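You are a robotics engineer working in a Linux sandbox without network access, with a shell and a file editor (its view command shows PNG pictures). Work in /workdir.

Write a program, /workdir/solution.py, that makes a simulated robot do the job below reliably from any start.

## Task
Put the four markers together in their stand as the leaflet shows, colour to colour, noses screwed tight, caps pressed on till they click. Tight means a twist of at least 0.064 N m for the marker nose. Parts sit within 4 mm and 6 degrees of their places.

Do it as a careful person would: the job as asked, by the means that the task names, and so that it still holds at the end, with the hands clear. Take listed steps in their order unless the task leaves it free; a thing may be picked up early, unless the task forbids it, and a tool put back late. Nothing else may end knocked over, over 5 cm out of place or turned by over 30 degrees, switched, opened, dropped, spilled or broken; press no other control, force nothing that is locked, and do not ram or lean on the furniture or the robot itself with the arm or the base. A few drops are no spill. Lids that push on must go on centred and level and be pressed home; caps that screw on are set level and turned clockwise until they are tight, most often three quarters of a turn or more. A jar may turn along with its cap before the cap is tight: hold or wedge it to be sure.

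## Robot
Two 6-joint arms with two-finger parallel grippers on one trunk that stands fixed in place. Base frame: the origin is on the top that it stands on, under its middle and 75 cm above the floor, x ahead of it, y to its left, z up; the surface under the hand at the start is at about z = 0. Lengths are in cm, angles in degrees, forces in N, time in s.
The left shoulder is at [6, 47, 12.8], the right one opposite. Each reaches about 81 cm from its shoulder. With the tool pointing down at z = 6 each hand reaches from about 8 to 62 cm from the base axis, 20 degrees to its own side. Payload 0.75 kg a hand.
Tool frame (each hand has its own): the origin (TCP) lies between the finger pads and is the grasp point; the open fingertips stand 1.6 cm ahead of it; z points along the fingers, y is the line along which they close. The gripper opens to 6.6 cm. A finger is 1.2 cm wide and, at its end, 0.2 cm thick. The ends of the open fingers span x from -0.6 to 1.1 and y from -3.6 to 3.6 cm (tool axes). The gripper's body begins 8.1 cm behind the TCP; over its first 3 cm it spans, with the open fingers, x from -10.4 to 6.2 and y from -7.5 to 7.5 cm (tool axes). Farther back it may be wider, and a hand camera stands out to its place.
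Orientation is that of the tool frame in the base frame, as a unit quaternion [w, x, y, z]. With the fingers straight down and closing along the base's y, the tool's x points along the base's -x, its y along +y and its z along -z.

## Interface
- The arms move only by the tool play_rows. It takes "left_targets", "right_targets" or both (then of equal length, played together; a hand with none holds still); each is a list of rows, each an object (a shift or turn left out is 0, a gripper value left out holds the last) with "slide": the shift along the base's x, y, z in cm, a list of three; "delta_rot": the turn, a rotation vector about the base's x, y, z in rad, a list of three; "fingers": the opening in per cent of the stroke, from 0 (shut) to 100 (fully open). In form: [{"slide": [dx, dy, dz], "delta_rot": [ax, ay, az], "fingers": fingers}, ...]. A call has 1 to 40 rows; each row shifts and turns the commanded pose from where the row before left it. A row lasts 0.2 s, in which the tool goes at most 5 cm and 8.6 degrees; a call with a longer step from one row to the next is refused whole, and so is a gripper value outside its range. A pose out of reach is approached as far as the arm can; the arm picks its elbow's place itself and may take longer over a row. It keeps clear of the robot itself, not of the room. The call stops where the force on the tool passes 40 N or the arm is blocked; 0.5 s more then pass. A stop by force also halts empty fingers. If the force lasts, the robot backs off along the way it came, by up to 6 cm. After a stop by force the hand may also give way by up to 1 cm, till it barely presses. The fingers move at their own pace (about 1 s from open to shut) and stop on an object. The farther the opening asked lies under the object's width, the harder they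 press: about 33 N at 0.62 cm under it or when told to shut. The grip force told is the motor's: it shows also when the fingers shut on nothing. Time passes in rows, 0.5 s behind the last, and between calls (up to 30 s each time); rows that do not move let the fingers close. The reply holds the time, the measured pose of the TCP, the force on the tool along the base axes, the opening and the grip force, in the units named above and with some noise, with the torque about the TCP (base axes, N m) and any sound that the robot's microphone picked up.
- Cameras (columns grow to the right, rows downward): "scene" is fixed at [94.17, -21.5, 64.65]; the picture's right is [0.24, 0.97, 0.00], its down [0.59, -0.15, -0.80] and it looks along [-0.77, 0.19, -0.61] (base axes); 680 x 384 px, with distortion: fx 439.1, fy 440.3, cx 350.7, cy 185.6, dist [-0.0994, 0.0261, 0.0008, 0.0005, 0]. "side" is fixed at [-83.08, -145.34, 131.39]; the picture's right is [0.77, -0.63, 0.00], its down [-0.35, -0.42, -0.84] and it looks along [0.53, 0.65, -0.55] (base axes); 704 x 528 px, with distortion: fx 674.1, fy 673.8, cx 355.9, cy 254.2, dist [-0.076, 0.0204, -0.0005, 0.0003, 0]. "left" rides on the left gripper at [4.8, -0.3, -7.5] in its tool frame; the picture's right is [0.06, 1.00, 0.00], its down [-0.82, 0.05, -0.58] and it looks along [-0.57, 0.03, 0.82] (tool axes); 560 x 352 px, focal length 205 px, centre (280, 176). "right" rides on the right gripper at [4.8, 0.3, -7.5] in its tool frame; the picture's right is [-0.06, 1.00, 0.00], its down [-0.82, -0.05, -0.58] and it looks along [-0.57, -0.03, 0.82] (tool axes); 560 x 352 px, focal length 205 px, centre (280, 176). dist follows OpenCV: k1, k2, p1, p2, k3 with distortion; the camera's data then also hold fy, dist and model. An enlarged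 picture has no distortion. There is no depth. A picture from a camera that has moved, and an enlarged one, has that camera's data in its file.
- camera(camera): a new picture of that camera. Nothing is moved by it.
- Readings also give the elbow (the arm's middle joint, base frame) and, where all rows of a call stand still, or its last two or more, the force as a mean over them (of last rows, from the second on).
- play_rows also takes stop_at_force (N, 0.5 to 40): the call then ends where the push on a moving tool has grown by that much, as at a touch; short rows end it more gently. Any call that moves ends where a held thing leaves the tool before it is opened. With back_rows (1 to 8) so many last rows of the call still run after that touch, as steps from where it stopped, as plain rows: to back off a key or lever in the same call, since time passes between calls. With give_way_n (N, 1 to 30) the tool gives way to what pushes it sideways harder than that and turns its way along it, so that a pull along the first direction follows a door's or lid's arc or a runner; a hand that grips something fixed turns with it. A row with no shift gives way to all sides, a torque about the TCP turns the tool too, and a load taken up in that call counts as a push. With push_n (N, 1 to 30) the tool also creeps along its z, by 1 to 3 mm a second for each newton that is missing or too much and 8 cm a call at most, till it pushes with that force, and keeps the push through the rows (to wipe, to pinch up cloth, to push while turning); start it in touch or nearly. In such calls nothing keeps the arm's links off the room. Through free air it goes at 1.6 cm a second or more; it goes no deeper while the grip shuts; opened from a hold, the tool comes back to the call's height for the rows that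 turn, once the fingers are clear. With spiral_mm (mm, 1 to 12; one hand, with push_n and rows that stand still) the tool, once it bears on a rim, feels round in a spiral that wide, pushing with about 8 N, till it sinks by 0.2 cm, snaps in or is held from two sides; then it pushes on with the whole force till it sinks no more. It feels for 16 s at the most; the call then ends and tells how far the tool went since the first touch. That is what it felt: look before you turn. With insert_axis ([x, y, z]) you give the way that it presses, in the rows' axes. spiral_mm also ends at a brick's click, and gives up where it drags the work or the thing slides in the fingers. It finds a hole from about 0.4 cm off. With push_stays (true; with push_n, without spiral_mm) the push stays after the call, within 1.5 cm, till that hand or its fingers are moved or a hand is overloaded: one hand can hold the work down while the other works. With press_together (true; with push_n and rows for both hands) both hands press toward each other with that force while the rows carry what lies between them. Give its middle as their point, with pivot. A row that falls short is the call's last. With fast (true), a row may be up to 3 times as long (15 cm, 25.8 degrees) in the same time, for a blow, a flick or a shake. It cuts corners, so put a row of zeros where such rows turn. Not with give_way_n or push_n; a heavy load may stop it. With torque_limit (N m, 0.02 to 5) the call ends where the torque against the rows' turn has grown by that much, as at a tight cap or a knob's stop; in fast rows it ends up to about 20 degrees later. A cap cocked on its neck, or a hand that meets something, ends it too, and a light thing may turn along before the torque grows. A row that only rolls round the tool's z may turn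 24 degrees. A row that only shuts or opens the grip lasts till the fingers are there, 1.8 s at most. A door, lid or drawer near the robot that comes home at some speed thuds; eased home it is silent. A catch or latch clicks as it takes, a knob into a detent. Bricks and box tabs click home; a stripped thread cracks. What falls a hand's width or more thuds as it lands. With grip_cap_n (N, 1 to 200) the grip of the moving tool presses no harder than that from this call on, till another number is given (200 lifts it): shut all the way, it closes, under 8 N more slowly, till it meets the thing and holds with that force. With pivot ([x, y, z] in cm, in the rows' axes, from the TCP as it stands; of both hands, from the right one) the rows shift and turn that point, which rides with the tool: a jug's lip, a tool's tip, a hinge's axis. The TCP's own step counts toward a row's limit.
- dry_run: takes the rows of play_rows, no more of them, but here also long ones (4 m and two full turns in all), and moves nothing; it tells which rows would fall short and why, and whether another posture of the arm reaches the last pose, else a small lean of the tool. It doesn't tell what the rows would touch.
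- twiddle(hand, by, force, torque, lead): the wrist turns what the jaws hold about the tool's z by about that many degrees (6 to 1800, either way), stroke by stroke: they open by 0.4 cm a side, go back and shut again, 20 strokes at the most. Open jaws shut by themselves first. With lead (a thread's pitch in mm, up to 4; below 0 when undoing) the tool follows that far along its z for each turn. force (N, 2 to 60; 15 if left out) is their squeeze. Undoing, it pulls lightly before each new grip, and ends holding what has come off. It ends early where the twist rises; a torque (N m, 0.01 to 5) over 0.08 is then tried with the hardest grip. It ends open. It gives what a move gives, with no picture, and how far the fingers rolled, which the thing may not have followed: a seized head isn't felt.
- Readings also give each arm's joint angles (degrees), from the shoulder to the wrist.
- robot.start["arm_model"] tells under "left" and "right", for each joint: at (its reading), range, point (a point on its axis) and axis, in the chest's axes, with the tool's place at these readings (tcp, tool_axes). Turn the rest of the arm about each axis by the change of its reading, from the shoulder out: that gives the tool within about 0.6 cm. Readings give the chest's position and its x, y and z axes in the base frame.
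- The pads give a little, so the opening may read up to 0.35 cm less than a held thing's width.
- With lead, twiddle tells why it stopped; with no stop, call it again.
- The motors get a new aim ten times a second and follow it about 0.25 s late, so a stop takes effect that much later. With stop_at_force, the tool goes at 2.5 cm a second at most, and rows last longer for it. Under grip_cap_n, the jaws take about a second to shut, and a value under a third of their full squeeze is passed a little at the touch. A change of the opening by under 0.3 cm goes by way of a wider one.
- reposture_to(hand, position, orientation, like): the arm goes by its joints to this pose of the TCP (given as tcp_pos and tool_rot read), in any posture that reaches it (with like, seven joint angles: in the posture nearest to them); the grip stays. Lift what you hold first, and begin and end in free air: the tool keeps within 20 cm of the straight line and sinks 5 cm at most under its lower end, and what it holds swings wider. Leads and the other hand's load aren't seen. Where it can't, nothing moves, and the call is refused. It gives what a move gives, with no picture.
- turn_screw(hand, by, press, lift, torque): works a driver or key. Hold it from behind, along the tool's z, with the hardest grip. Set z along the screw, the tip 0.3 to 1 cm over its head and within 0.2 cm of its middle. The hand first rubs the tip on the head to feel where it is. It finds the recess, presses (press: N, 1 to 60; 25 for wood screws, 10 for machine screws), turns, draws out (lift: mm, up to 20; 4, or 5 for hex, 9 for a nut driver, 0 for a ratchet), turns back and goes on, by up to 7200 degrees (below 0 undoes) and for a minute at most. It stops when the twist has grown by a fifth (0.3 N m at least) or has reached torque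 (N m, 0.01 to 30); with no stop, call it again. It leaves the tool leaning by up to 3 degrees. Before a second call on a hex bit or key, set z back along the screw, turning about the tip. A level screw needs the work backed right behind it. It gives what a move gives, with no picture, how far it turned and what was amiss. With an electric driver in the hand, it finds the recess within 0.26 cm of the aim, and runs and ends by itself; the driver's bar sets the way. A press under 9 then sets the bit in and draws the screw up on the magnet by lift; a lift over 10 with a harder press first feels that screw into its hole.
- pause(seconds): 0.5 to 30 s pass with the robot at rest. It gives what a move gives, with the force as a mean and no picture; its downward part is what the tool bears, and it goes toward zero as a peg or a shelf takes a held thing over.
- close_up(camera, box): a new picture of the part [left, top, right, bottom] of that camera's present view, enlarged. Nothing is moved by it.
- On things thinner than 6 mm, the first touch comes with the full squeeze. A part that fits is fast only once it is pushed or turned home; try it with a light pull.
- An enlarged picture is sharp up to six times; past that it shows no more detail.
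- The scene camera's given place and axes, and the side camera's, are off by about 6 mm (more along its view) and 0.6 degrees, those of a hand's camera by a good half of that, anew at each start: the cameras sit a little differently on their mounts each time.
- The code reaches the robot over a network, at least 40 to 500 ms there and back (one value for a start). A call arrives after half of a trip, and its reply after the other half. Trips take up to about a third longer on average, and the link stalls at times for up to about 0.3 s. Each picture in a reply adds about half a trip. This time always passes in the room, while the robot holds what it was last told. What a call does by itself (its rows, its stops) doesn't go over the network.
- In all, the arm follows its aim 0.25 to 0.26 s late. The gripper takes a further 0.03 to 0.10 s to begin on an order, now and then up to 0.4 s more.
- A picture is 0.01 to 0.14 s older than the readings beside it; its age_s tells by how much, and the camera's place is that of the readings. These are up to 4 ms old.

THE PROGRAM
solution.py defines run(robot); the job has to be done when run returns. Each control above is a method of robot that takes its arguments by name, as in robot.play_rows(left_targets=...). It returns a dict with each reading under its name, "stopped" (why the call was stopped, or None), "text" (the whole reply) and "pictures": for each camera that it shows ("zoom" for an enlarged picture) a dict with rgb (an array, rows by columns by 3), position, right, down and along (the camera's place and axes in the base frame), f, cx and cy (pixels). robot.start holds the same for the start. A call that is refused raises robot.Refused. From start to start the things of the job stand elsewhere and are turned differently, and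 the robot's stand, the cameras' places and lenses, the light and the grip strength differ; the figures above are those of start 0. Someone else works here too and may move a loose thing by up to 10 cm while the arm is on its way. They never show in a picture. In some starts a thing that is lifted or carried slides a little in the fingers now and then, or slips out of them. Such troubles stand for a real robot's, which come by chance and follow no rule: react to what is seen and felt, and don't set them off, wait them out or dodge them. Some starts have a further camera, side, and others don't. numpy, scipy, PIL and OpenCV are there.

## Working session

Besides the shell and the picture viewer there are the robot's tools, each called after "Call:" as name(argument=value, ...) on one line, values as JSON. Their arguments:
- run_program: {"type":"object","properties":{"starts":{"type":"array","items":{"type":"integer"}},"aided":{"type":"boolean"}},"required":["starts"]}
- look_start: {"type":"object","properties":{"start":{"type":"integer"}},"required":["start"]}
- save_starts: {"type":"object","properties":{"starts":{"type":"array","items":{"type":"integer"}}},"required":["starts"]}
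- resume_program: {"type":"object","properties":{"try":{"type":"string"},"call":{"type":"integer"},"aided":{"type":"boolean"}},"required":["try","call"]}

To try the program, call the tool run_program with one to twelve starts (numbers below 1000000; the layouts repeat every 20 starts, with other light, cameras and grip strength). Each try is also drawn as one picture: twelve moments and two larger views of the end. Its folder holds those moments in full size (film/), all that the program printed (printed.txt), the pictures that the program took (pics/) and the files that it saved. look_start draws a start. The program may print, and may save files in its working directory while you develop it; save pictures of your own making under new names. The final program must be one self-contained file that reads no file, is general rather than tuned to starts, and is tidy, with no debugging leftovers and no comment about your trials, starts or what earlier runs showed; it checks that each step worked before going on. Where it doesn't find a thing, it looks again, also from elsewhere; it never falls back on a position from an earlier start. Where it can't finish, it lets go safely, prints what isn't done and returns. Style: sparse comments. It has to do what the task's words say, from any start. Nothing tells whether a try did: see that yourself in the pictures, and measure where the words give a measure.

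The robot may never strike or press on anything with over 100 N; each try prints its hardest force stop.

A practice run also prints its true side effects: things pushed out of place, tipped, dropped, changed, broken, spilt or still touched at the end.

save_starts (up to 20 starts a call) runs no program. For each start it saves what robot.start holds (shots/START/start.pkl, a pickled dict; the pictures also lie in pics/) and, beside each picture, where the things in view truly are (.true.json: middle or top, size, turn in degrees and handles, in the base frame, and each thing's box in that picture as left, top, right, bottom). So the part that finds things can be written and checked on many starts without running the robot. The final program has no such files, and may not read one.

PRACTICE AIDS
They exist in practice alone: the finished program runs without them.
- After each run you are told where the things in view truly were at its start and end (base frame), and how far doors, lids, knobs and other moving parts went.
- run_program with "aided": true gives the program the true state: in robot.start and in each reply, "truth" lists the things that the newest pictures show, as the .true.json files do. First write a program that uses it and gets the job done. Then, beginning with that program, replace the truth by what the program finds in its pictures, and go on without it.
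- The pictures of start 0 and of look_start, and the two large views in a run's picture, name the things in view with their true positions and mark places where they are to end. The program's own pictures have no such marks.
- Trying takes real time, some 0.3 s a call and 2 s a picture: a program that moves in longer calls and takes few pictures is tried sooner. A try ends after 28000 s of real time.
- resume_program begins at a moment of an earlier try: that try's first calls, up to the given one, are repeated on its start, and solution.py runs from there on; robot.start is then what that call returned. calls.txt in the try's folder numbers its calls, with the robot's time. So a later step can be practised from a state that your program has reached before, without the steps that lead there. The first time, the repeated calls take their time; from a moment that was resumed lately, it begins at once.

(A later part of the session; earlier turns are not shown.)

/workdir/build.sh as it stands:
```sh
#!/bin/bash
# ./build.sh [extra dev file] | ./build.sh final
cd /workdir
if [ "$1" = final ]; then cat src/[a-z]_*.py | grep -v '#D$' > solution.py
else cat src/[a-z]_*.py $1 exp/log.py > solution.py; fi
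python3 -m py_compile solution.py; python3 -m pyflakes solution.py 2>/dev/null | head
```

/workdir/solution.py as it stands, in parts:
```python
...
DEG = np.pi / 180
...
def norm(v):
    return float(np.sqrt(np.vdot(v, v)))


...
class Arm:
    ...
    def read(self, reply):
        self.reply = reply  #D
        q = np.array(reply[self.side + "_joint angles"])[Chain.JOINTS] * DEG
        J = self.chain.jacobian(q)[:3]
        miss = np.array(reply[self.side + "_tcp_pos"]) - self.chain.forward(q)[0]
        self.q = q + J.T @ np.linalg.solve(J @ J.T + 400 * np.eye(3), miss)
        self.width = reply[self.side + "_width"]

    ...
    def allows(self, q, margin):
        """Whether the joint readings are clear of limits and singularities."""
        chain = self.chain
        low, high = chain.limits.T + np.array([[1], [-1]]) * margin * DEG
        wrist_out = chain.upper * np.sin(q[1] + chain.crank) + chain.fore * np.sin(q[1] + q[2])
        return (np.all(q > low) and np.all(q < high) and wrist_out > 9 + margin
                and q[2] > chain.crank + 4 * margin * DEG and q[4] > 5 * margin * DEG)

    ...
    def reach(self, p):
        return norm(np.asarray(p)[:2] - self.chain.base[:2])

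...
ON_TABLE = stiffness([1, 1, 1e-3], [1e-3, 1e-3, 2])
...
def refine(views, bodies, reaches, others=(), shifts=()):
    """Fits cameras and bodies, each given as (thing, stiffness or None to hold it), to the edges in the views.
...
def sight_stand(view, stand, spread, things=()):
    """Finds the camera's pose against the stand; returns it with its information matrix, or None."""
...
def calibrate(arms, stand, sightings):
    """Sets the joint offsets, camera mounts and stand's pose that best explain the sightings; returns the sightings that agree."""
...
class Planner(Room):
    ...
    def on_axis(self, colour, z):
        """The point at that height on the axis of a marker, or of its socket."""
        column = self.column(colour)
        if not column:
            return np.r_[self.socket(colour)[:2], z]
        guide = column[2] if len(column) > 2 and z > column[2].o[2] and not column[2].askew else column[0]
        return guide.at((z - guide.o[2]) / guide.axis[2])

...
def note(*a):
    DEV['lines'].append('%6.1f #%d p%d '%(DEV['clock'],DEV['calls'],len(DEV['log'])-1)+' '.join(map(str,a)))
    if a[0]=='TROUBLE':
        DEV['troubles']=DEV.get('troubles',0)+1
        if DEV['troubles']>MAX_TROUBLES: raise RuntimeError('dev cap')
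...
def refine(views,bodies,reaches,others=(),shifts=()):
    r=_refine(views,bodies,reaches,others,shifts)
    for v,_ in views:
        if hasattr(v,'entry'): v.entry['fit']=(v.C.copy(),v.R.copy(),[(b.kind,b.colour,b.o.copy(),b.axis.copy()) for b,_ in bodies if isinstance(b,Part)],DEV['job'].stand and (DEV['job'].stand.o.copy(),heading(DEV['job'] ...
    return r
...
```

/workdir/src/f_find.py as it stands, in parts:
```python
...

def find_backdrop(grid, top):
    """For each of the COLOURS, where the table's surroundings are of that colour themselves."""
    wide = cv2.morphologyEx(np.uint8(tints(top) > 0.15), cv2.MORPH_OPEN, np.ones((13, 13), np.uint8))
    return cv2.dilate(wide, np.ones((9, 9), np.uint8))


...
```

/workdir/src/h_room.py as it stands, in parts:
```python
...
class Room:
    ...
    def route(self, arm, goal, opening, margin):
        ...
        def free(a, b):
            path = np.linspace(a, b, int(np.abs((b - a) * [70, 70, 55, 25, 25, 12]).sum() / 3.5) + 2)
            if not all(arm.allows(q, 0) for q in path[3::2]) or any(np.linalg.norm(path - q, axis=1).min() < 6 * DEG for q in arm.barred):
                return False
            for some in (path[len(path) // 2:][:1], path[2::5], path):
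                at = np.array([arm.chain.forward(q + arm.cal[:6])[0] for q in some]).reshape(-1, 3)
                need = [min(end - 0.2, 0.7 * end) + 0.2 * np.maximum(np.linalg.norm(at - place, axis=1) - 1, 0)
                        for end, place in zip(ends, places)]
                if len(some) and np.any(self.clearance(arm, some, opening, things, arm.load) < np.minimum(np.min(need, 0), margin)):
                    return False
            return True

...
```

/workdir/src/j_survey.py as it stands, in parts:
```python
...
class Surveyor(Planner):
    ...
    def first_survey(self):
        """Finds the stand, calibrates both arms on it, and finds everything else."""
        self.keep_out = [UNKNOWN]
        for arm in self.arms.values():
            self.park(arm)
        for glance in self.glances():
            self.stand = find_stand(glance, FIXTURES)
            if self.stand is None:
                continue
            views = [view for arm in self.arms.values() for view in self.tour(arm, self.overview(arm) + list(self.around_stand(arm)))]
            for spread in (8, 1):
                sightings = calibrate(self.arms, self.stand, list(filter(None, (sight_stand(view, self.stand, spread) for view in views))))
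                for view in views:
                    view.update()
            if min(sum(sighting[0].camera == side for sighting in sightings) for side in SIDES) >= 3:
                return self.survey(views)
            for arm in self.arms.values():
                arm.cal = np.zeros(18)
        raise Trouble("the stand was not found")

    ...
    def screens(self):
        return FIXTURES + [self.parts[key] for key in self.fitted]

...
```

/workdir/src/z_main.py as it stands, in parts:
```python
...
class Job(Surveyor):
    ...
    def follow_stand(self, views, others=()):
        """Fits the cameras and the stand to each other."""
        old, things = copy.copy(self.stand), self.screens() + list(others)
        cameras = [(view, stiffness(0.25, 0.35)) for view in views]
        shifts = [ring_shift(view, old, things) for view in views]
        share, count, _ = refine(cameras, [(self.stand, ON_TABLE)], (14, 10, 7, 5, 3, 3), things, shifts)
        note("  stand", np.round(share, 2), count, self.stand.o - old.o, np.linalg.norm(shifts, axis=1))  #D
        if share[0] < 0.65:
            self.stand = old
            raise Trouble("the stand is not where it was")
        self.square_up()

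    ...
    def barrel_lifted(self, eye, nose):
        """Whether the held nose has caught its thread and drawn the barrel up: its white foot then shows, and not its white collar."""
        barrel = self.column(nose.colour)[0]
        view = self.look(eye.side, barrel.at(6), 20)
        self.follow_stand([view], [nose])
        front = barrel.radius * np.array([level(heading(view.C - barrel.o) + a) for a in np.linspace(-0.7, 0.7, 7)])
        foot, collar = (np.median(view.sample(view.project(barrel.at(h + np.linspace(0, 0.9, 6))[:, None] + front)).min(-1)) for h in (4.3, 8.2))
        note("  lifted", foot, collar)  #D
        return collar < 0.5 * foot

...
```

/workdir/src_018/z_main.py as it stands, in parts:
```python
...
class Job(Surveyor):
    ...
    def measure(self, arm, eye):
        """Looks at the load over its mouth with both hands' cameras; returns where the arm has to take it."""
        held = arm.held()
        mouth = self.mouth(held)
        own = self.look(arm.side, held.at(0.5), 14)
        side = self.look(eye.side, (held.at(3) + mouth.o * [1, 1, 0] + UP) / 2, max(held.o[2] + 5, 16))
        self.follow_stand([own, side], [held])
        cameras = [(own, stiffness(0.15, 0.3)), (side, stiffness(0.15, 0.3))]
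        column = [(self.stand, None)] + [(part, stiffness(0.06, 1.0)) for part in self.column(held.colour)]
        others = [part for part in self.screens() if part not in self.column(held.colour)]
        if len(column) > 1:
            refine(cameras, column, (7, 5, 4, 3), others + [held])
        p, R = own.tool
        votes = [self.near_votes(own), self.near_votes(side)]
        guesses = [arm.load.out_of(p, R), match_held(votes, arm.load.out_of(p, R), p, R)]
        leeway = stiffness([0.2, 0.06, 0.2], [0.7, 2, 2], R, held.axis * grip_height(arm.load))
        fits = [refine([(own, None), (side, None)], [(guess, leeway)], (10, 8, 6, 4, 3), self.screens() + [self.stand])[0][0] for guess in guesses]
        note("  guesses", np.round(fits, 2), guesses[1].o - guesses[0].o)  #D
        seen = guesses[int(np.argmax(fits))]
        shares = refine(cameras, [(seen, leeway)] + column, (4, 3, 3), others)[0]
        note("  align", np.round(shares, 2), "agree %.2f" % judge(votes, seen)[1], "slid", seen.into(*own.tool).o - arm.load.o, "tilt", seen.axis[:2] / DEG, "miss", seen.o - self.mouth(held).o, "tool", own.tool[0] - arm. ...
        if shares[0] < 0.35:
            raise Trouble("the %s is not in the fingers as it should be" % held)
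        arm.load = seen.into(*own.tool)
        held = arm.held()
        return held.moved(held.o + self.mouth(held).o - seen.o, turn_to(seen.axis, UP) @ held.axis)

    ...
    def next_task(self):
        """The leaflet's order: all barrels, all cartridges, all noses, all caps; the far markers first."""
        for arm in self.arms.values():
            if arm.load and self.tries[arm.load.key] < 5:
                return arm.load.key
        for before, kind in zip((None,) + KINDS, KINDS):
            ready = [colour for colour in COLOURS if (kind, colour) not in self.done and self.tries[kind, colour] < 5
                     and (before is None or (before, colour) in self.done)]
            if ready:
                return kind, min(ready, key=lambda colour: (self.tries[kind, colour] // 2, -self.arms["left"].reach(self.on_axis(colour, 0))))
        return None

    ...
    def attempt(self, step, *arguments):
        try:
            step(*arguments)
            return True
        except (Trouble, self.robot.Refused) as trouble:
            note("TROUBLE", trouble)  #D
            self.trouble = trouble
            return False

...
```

```bash
cd /workdir/tmp; cat rel2.py | head -30; for s in 653 654 674 648 643 655 656 641 649 644 658 673; do timeout 60 python3 rel2.py 31:$s | tail -4 | cut -c1-200; done
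```

```text
from lg import *
for r in sys.argv[1:]:
    start,log=load(r);out={}
    for i,e in enumerate(log):
        T=e['truth'] or []
        for n in T:
            if n['name']=='marker nose' and 12.2<n['centre'][2]<13.5:
                for b in T:
                    if b['name']=='marker barrel' and norm(np.subtract(b['centre'],n['centre'])[:2])<1.5:
                        st=Stand(*e['stand'][:2]);c=e['stand'][2][int(np.argmin([norm((st.socket(k)-b['centre'])[:2]) for k in range(4)]))]
                        x=(round((b['yaw']-n['yaw'])%360),n['centre'][2])
                        if not out.get(c) or out[c][-1]!=x: out.setdefault(c,[]).append(x)
    print(r,' | '.join(c+' '+' '.join('%d@%.1f'%((a-v[-1][0]+180)%360-180,z) for a,z in v) for c,v in out.items()))
31:653 green 0@13.0 0@12.4 | blue 0@13.0 -1@12.4 0@12.4 | black 1@13.0 0@12.4 | red 0@13.0 0@12.4
31:654 black 0@13.0 0@12.4 | red 6@13.0 0@12.4 | green 0@13.0 -1@12.4 0@12.4 | blue 4@13.0 0@12.4
31:674 black 0@13.0 0@12.4 -1@12.4 0@12.4 | red 1@13.0 0@12.4 | green 0@13.0 1@12.4 0@12.4 | blue 0@13.0 0@12.4
31:648 black 1@13.0 0@12.4 | red 0@13.0 -1@12.4 0@12.4 | blue 0@13.0 0@12.4 | green -1@13.0 -1@12.4 0@12.4
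31:643 black -1@13.0 0@12.4 | red 0@13.0 0@12.4 | blue 0@13.0 0@12.4 | green 0@13.0 0@12.4
31:655 black 0@13.0 0@12.4 | red 0@13.0 0@12.4 | green 0@13.0 -1@12.4 0@12.4 | blue 0@13.0 0@12.4
31:656 green 0@13.0 -1@12.4 0@12.4 | blue 1@13.0 0@12.4 | black 0@13.0 0@12.4 | red 1@13.0 0@12.4
31:641 green 0@13.0 0@12.4 | blue 0@13.0 0@12.4 | red 0@13.0 0@12.4 | black 1@13.0 1@12.4 0@12.4
31:649 black 0@13.0 0@12.4 | red 0@13.0 0@12.4 | blue 0@13.0 0@12.4 | green 0@13.0 0@12.4
31:644 green 0@13.1 -1@13.0 -1@12.4 0@12.4 | blue -1@13.0 -1@12.4 0@12.4 | red 1@13.0 1@12.4 0@12.4 | black 0@13.0 0@12.4
31:658 black 0@13.0 0@12.4 | red 0@13.0 0@12.4 | blue 0@13.0 0@12.4 | green 1@13.0 0@12.4
31:673 green 0@13.0 0@12.4 | blue -1@13.0 -1@12.4 0@12.4 | black 0@13.0 0@12.4 | red 0@13.0 0@12.4
```

View /workdir/runs/031_start654/film.png

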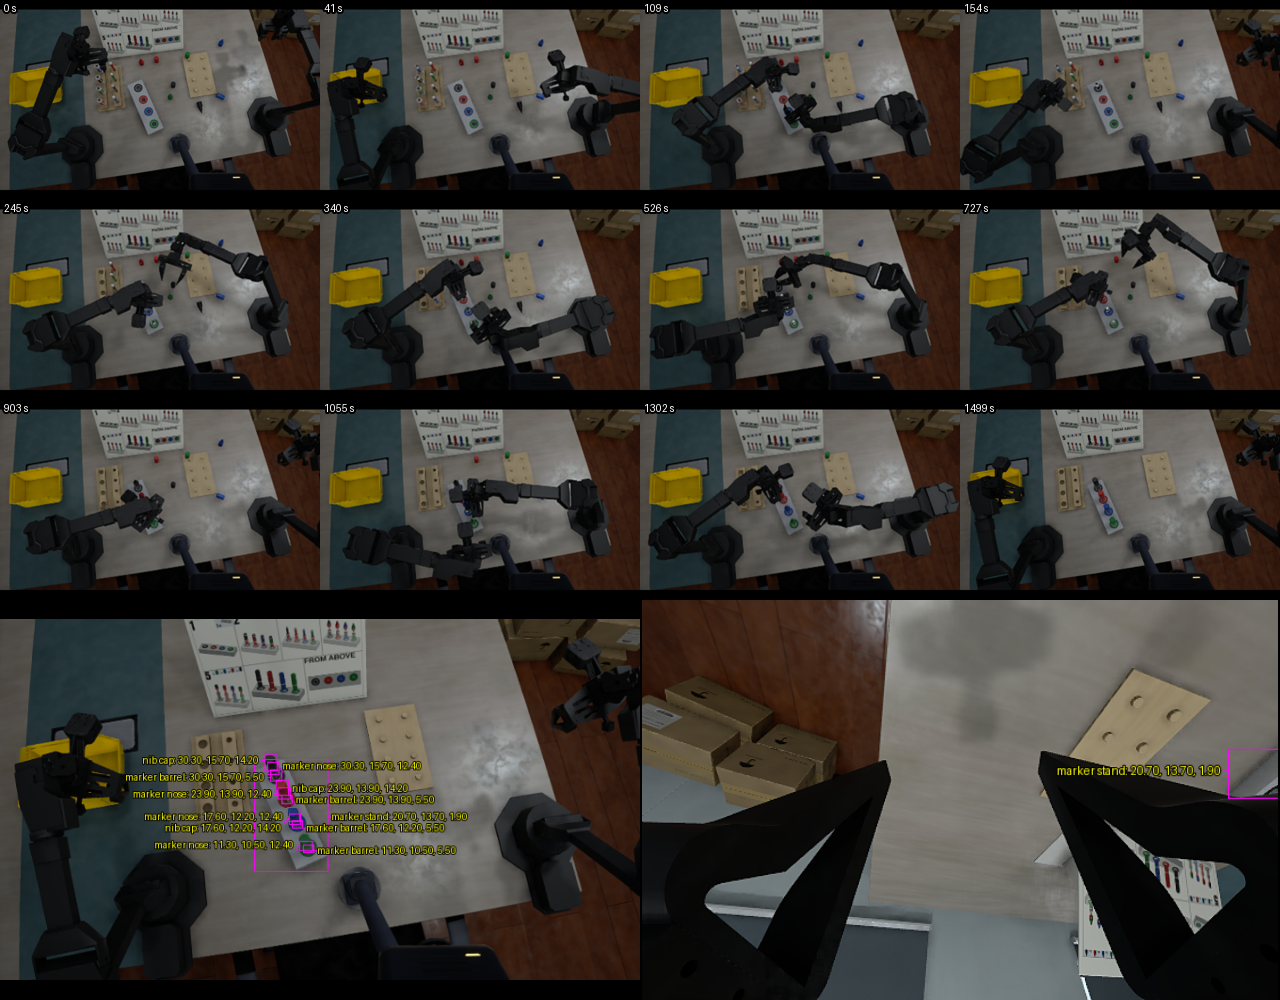

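```bash
cd /workdir; ./build.sh final; wc solution.py; grep -n "note(\|watch(\|DEEP\|#D\|truth\|open(" solution.py; awk 'length>135{print FILENAME":"FNR": "length}' solution.py; python3 - <<'E'
import ast,re,collections
s=open('/workdir/solution.py').read();t=ast.parse(s)
words=collections.Counter(re.findall(r'\w+',s))
for n in ast.walk(t):
    if isinstance(n,(ast.FunctionDef,ast.ClassDef)) and words[n.name]<2: print('unused def',n.name)
    if isinstance(n,ast.FunctionDef):
        st={x.id for x in ast.walk(n) if isinstance(x,ast.Name) and isinstance(x.ctx,ast.Store)}|{a.arg for a in n.args.args}
        ld={x.id for x in ast.walk(n) if isinstance(x,ast.Name) and isinstance(x.ctx,ast.Load)}
        u=st-ld-{'_','self'}
        if u: print('unused local',n.name,u)
for n in t.body:
    if isinstance(n,ast.Assign):
        for x in ast.walk(n.targets[0]):
            if isinstance(x,ast.Name) and words[x.id]<2: print('unused global',x.id)
stores={x.attr for x in ast.walk(t) if isinstance(x,ast.Attribute) and isinstance(x.ctx,ast.Store)}
loads={x.attr for x in ast.walk(t) if isinstance(x,ast.Attribute) and isinstance(x.ctx,ast.Load)}
print('attrs',stores-loads)
import builtins
g={n.name for n in t.body if isinstance(n,(ast.FunctionDef,ast.ClassDef))}|{x.id for x in ast.walk(t) if isinstance(x,ast.Name) and isinstance(x.ctx,ast.Store)}|{a.arg for x in ast.walk(t) if isinstance(x,ast.arguments) for a in x.args+[y for y in (x.vararg,x.kwarg) if y]}|{n.name for n in ast.walk(t) if isinstance(n,(ast.FunctionDef,ast.ExceptHandler))}|{'np','cv2','copy','itertools','re'}|set(dir(builtins))
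print('undefined',{x.id for x in ast.walk(t) if isinstance(x,ast.Name)}-g)
E
grep -n "#" solution.py | grep -v -e "-------" | cut -c1-170
```

```text
  2311  14512 113214 solution.py
solution.py:1330: 138
solution.py:1687: 139
solution.py:1890: 147
solution.py:1904: 145
solution.py:2254: 142
unused local find_backdrop {'grid'}
unused def run
unused def __str__
unused local outline {'eye'}
unused local outline {'eye'}
unused local follow_stand {'count'}
attrs set()
undefined set()
200:# For each kind: the profile as (height, radius) from the foot up, the circles that show as edges, the white stretches,
201:# how plain its colour is, the height of its foot over the stand's top when fitted, the heights to grip it at, and its tilt and
202:# the height of its foot's middle when it lies.
372:# The robot's post with its head, and the arms' feet; and the end of the table and the space behind it, which are left alone.
444:# The hand as balls (x, y, z, radius) in the tool frame; a finger's y counts from its pad.
461:        self.cal = np.zeros(18)                 # joint offsets, camera mount, sag
463:        self.cmd = self.q.copy()                # joint command, as far as it is known
464:        self.way = np.zeros(6)                  # the side on which each joint's friction was last taken up
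466:        self.load = None                        # the held part, in the tool frame
467:        self.snags = []                         # joint readings at which a step went wrong
468:        self.barred = []                        # and those that the arm would not go to
1294:        self.parts = {}                         # by kind and colour: every part that is not in a hand
1297:        self.keep_out = []                      # space to stay clear of, beyond the known things
1350:        # Two trees of free paths grow from the ends until they meet.
1418:LEANS = {0: 0, 15: 0.2, 28: 0.8, 40: 1.6, 52: 2.6, 66: 4.2, -48: 5, 90: 4.2, 110: 4.8, 128: 5.5}     # degrees: cost
1419:HOVER = 1.5                                     # over the mouth, for the last look before going in
1460:        self.fitted = set()                     # the parts that are in the stand
1632:# Tool poses from which the right hand overlooks the table (x, y, z, heading, lean); the left one mirrors them.
1641:        self.tables = {}                        # the table's colour in each camera
1784:TURNS, LEAD = 3, 0.2                            # the nose's thread
1785:TIGHT = 0.14                                    # N m as felt: the 0.064 asked for, and a margin for the noise in it
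1786:TRIES = 6                                       # for each part
1798:        self.known_ends = []                    # parts that were set down, and so lie a known way round
2171:        softness = (1 + 15 * outward ** 2) ** -0.5      # the arm gives four times as much sideways as outward
```

```bash
cd /workdir; sed -n 150,273p src/f_find.py
```

```text
    def best(options):
        return options[likeliest(votes, [pose(*option) for option in options])]

    votes = [vote for vote in votes if np.abs(vote.at(spot + 2 * circle(6), part.colour)).max() > 0]
    x = np.r_[spot[:2], 0]
    if yaws is not None:
        x = best([np.r_[spot[:2] + t * part.length * level(yaw)[:2], yaw] for yaw in yaws for t in (0, -0.25, 0.25)])
    for step in (0.5, 0.5, 0.25, 0.25, 0.12, 0.06):
        turns = [0] if yaws is None else np.array([0, -2, 2]) * step / part.length
        x = best([x + d for d in itertools.product((0, -step, step), (0, -step, step), turns)])
    return pose(*x)


def peaks(votes, colour, z, count):
    grid = table_grid(STEP, z)
    total = cv2.GaussianBlur(sum(np.maximum(vote.at(grid, colour), -0.5) for vote in votes), (0, 0), 0.8)
    tops = (total >= cv2.dilate(total, np.ones((9, 9), np.uint8))) & (total > 0.6) & (TABLE_END.distance(grid) > 0)
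    return list(grid[tops][np.argsort(-total[tops])[:count]])


def find_in_rack(votes, rack, wanted):
    """Those of the wanted barrels and cartridges that stand in the rack, where each kind has a row of its own."""
    shifts = np.array(list(itertools.product(np.arange(-0.9, 1, 0.3), np.arange(-0.6, 0.7, 0.3), [0]))) @ rack.R.T
    orders = np.array(list(itertools.permutations(range(4))))
    best = -np.inf, []
    for kinds in itertools.permutations(KINDS[:2]):
        scores = np.zeros((2, 4, 4, len(shifts)))
        for row, slot, colour in np.ndindex(2, 4, 4):
            part = Part(kinds[row], COLOURS[colour])
            pro, contra = tally(votes, [part.moved(rack.slots[row, slot] + shift) for shift in shifts])
            scores[row, slot, colour] = (pro - 0.5 * contra).sum(0)
        totals = np.maximum(scores, 0)[:, range(4), orders].sum(2)
        k = totals.max(1).sum(0).argmax()
        parts = [Part(kinds[row], COLOURS[colour], rack.slots[row, slot] + shifts[k])
                 for row in range(2) for slot, colour in enumerate(orders[totals[row, :, k].argmax()])]
        best = max(best, (totals.max(1).sum(0)[k], parts), key=lambda option: option[0])
    found = []
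    for part in sorted(best[1], key=lambda part: -judge(votes, part)[1]):
        score, share = judge(votes, part)
        note("  rack", part, "%.1f %.2f" % (score, share))  #D
        if part.key in wanted and score > 2 and share > 0.5:
            found.append(part)
            for vote in votes:
                vote.explain(part.hull(0.4), part.colour)
    return found


def floors(boards, spot):
    """The heights of what a part near the spot may rest on."""
    out = {board: board.distance(spot * [1, 1, 0]) for board in boards}
    return [0.0] * int(min(out.values(), default=9) > -0.7) + [z for board in boards if out[board] < 0.7 for z in board.floors]


def find_loose(votes, colour, kinds, boards):
    """Parts of these kinds and this colour, standing or lying about, as far as the votes show them."""
    options = {kind: [] for kind in kinds}
    low, raised, high = (peaks(votes, colour, z, len(kinds) + 2) for z in (1.5, 4, 6))
    for part in (Part(kind, colour) for kind in kinds):
        places = [(spot, floor) for spot in low for floor in floors(boards, spot) if floor <= Board.TOP]
        places += [(spot, floor) for spot in raised for floor in floors(boards, spot) if floor > Board.TOP]
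        lying = [place_part(votes, part, *place, np.arange(0, 360, 20) * DEG) for place in places]
        options[part.kind] += lying + [place_part(votes, part, pose.middle, pose.floor, [heading(-pose.axis)])
                                       for pose in lying if part.kind != "cap" and judge(votes, pose)[1] > 0.5]
        if part.tall:
            places = [(spot, floor) for spot in low + high for floor in floors(boards, spot) if floor <= Board.TOP]
        options[part.kind] += [place_part(votes, part, *place) for place in places]

    def claim(order):
        """Each kind in turn takes the pose with the most support that is left."""
        left, total, found = [vote.only(colour) for vote in votes], 0, []
        for kind in order:
            ranked = [(*judge(left, part), part) for part in options[kind]]
            score, _, part = max((option for option in ranked if option[1] > 0.58), key=lambda option: option[0], default=(0, 0, None))
            if score > 3:
                total += score * (0.5 if part.tall else 1)
                found.append(part)
                for vote in left:
                    vote.explain(part.hull(0.3), colour)
        return total, found

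    found = max(map(claim, itertools.permutations(kinds)), key=lambda option: option[0])[1]
    note("  loose", colour, [(p, [(judge(votes, o), o) for kind in kinds for o in options[kind]]) for p in found]) if DEEP else 0  #D
    for part, vote in itertools.product(found, votes):
        vote.explain(part.hull(0.3), colour)
    return found


def match_held(votes, part, p, R):
    """The held part where the votes put it: it may have slid in the fingers or swung about the pinch."""
    pinch, ahead = p + R @ PINCH, np.cross(R[:, 1], part.axis)

    def pose(down, forth, swing):
        turn = rot(R[:, 1] * swing / part.length)
        return part.moved(pinch + turn @ (part.o - pinch + down * part.axis + forth * ahead), turn @ part.axis)

    x = np.zeros(3)
    for step in (0.5, 0.5, 0.5, 0.25, 0.25, 0.12):
        options = x + np.array(list(itertools.product((0, -step, step), (0, -step / 2, step / 2), (0, -step, step))))
        pro, contra = tally(votes, [pose(*option) for option in options])
        x = options[((pro - contra).sum(0) - np.abs(options) @ [0.4, 0.6, 0.4]).argmax()]
    return pose(*x)


def hollowness(view, cap, things):
    """How much darker the cap's foot end is than its side, and how well the view shows that end."""
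    disc = cap.o + np.vstack([r * circle(12) for r in (0.25, 0.5, 0.7)]) @ cap.R.T
    toward = unit(view.C - cap.middle)
    around = circle(24) @ cap.R.T
    side = (cap.at(np.array([1.0, 2.0, 3.0]))[:, None] + cap.radius * around[around @ toward > 0.1]).reshape(-1, 3)
    facing = -toward @ cap.axis
    if facing < 0.3 or len(side) == 0 or view.sees(np.vstack([disc, side]), things).mean() < 0.9:
        return 0.0, 0.0
    end, wall = (np.median(view.sample(view.project(P)).max(-1)) for P in (disc, side))
    return float(np.log((wall + 3) / (end + 3))), float(facing)


def ring_colours(views, tables, stand):
    shown = np.zeros((4, 4))
    for view in views:
        for k, ring in enumerate(stand.rings(1.8, 16)):
            seen = view.sees(ring, FIXTURES)
            shown[k] += tints(view.sample(view.project(ring[seen]))[None] / np.float32(tables[view.camera]))[0].sum(0)
    return [COLOURS[k] for k in max(itertools.permutations(range(4)), key=lambda order: shown[range(4), order].sum())]
```

```bash
cd /workdir; python3 - <<'E'
def sub(f,a,b):
    s=open(f).read();assert s.count(a)==1,(f,a,s.count(a));open(f,'w').write(s.replace(a,b))
sub('src/f_find.py','def find_backdrop(grid, top):','def find_backdrop(top):')
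sub('src/j_survey.py','find_backdrop(grid, top)','find_backdrop(top)')
sub('src/z_main.py','''        share, count, _ = refine(cameras, [(self.stand, ON_TABLE)], (14, 10, 7, 5, 3, 3), things, shifts)
        note("  stand", np.round(share, 2), count,''','''        share = refine(cameras, [(self.stand, ON_TABLE)], (14, 10, 7, 5, 3, 3), things, shifts)[0][0]
        note("  stand", np.round(share, 2),''')
sub('src/z_main.py','if share[0] < 0.65:','if share < 0.65:')
sub('src/h_room.py','''            if not all(arm.allows(q, 0) for q in path[3::2]) or any(np.linalg.norm(path - q, axis=1).min() < 6 * DEG for q in arm.barred):
''','''            barred = any(np.linalg.norm(path - q, axis=1).min() < 6 * DEG for q in arm.barred)
            if barred or not all(arm.allows(q, 0) for q in path[3::2]):
''')
sub('src/j_survey.py','''                sightings = calibrate(self.arms, self.stand, list(filter(None, (sight_stand(view, self.stand, spread) for view in views))))
''','''                sightings = [sight_stand(view, self.stand, spread) for view in views]
                sightings = calibrate(self.arms, self.stand, list(filter(None, sightings)))
''')
sub('src/z_main.py','''        fits = [refine([(own, None), (side, None)], [(guess, leeway)], (10, 8, 6, 4, 3), self.screens() + [self.stand])[0][0] for guess in guesses]
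''','''        fits = [refine([(own, None), (side, None)], [(guess, leeway)], (10, 8, 6, 4, 3), self.screens() + [self.stand])[0][0]
                for guess in guesses]
''')
sub('src/z_main.py','''"""Whether the held nose has caught its thread and drawn the barrel up: its white foot then shows, and not its white collar."""''','''"""Whether the held nose has drawn its barrel up by the thread, as told by the barrel's white bands."""''')
sub('src/z_main.py','''                return kind, min(ready, key=lambda colour: (self.tries[kind, colour] // 2, -self.arms["left"].reach(self.on_axis(colour, 0))))
''','''                reach = self.arms["left"].reach
                return kind, min(ready, key=lambda colour: (self.tries[kind, colour] // 2, -reach(self.on_axis(colour, 0))))
''')
sub('src/z_main.py','except (Trouble, self.robot.Refused) as trouble:','except (Trouble, self.robot.Refused, np.linalg.LinAlgError) as trouble:')
E
./build.sh; cd tmp; timeout 500 python3 sim.py 101 2>&1 | tail -n 3; cd ..; ./build.sh final; cp -r src src_032; grep -c "note(" solution.py; tail -n 14 solution.py; md5sum solution.py
```

```text
   SIM fitted black cap [-0.03 -0.1   0.98]
all four markers are assembled
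clock 1141 cpu 106 real 90 pics 125
0
                if key not in self.missing() or not self.attempt(self.inspect, key):
                    self.attempt(self.survey, (), key)


def run(robot):
    job = Job(robot)
    if not job.attempt(job.work):
        print("stopped:", job.trouble)
    job.clear_hands()
    for key in job.done - job.tight:
        if key[0] == "nose":
            print("the %s nose is down on its barrel, but the barrel spun before the full twist was felt" % key[1])
    left = ["%s %s" % key[::-1] for key in job.tries if key not in job.done]
    print("not done: " + ", ".join(left) if left else "all four markers are assembled")
4762c417e7b497e11fad23db63f21b20  solution.py
```

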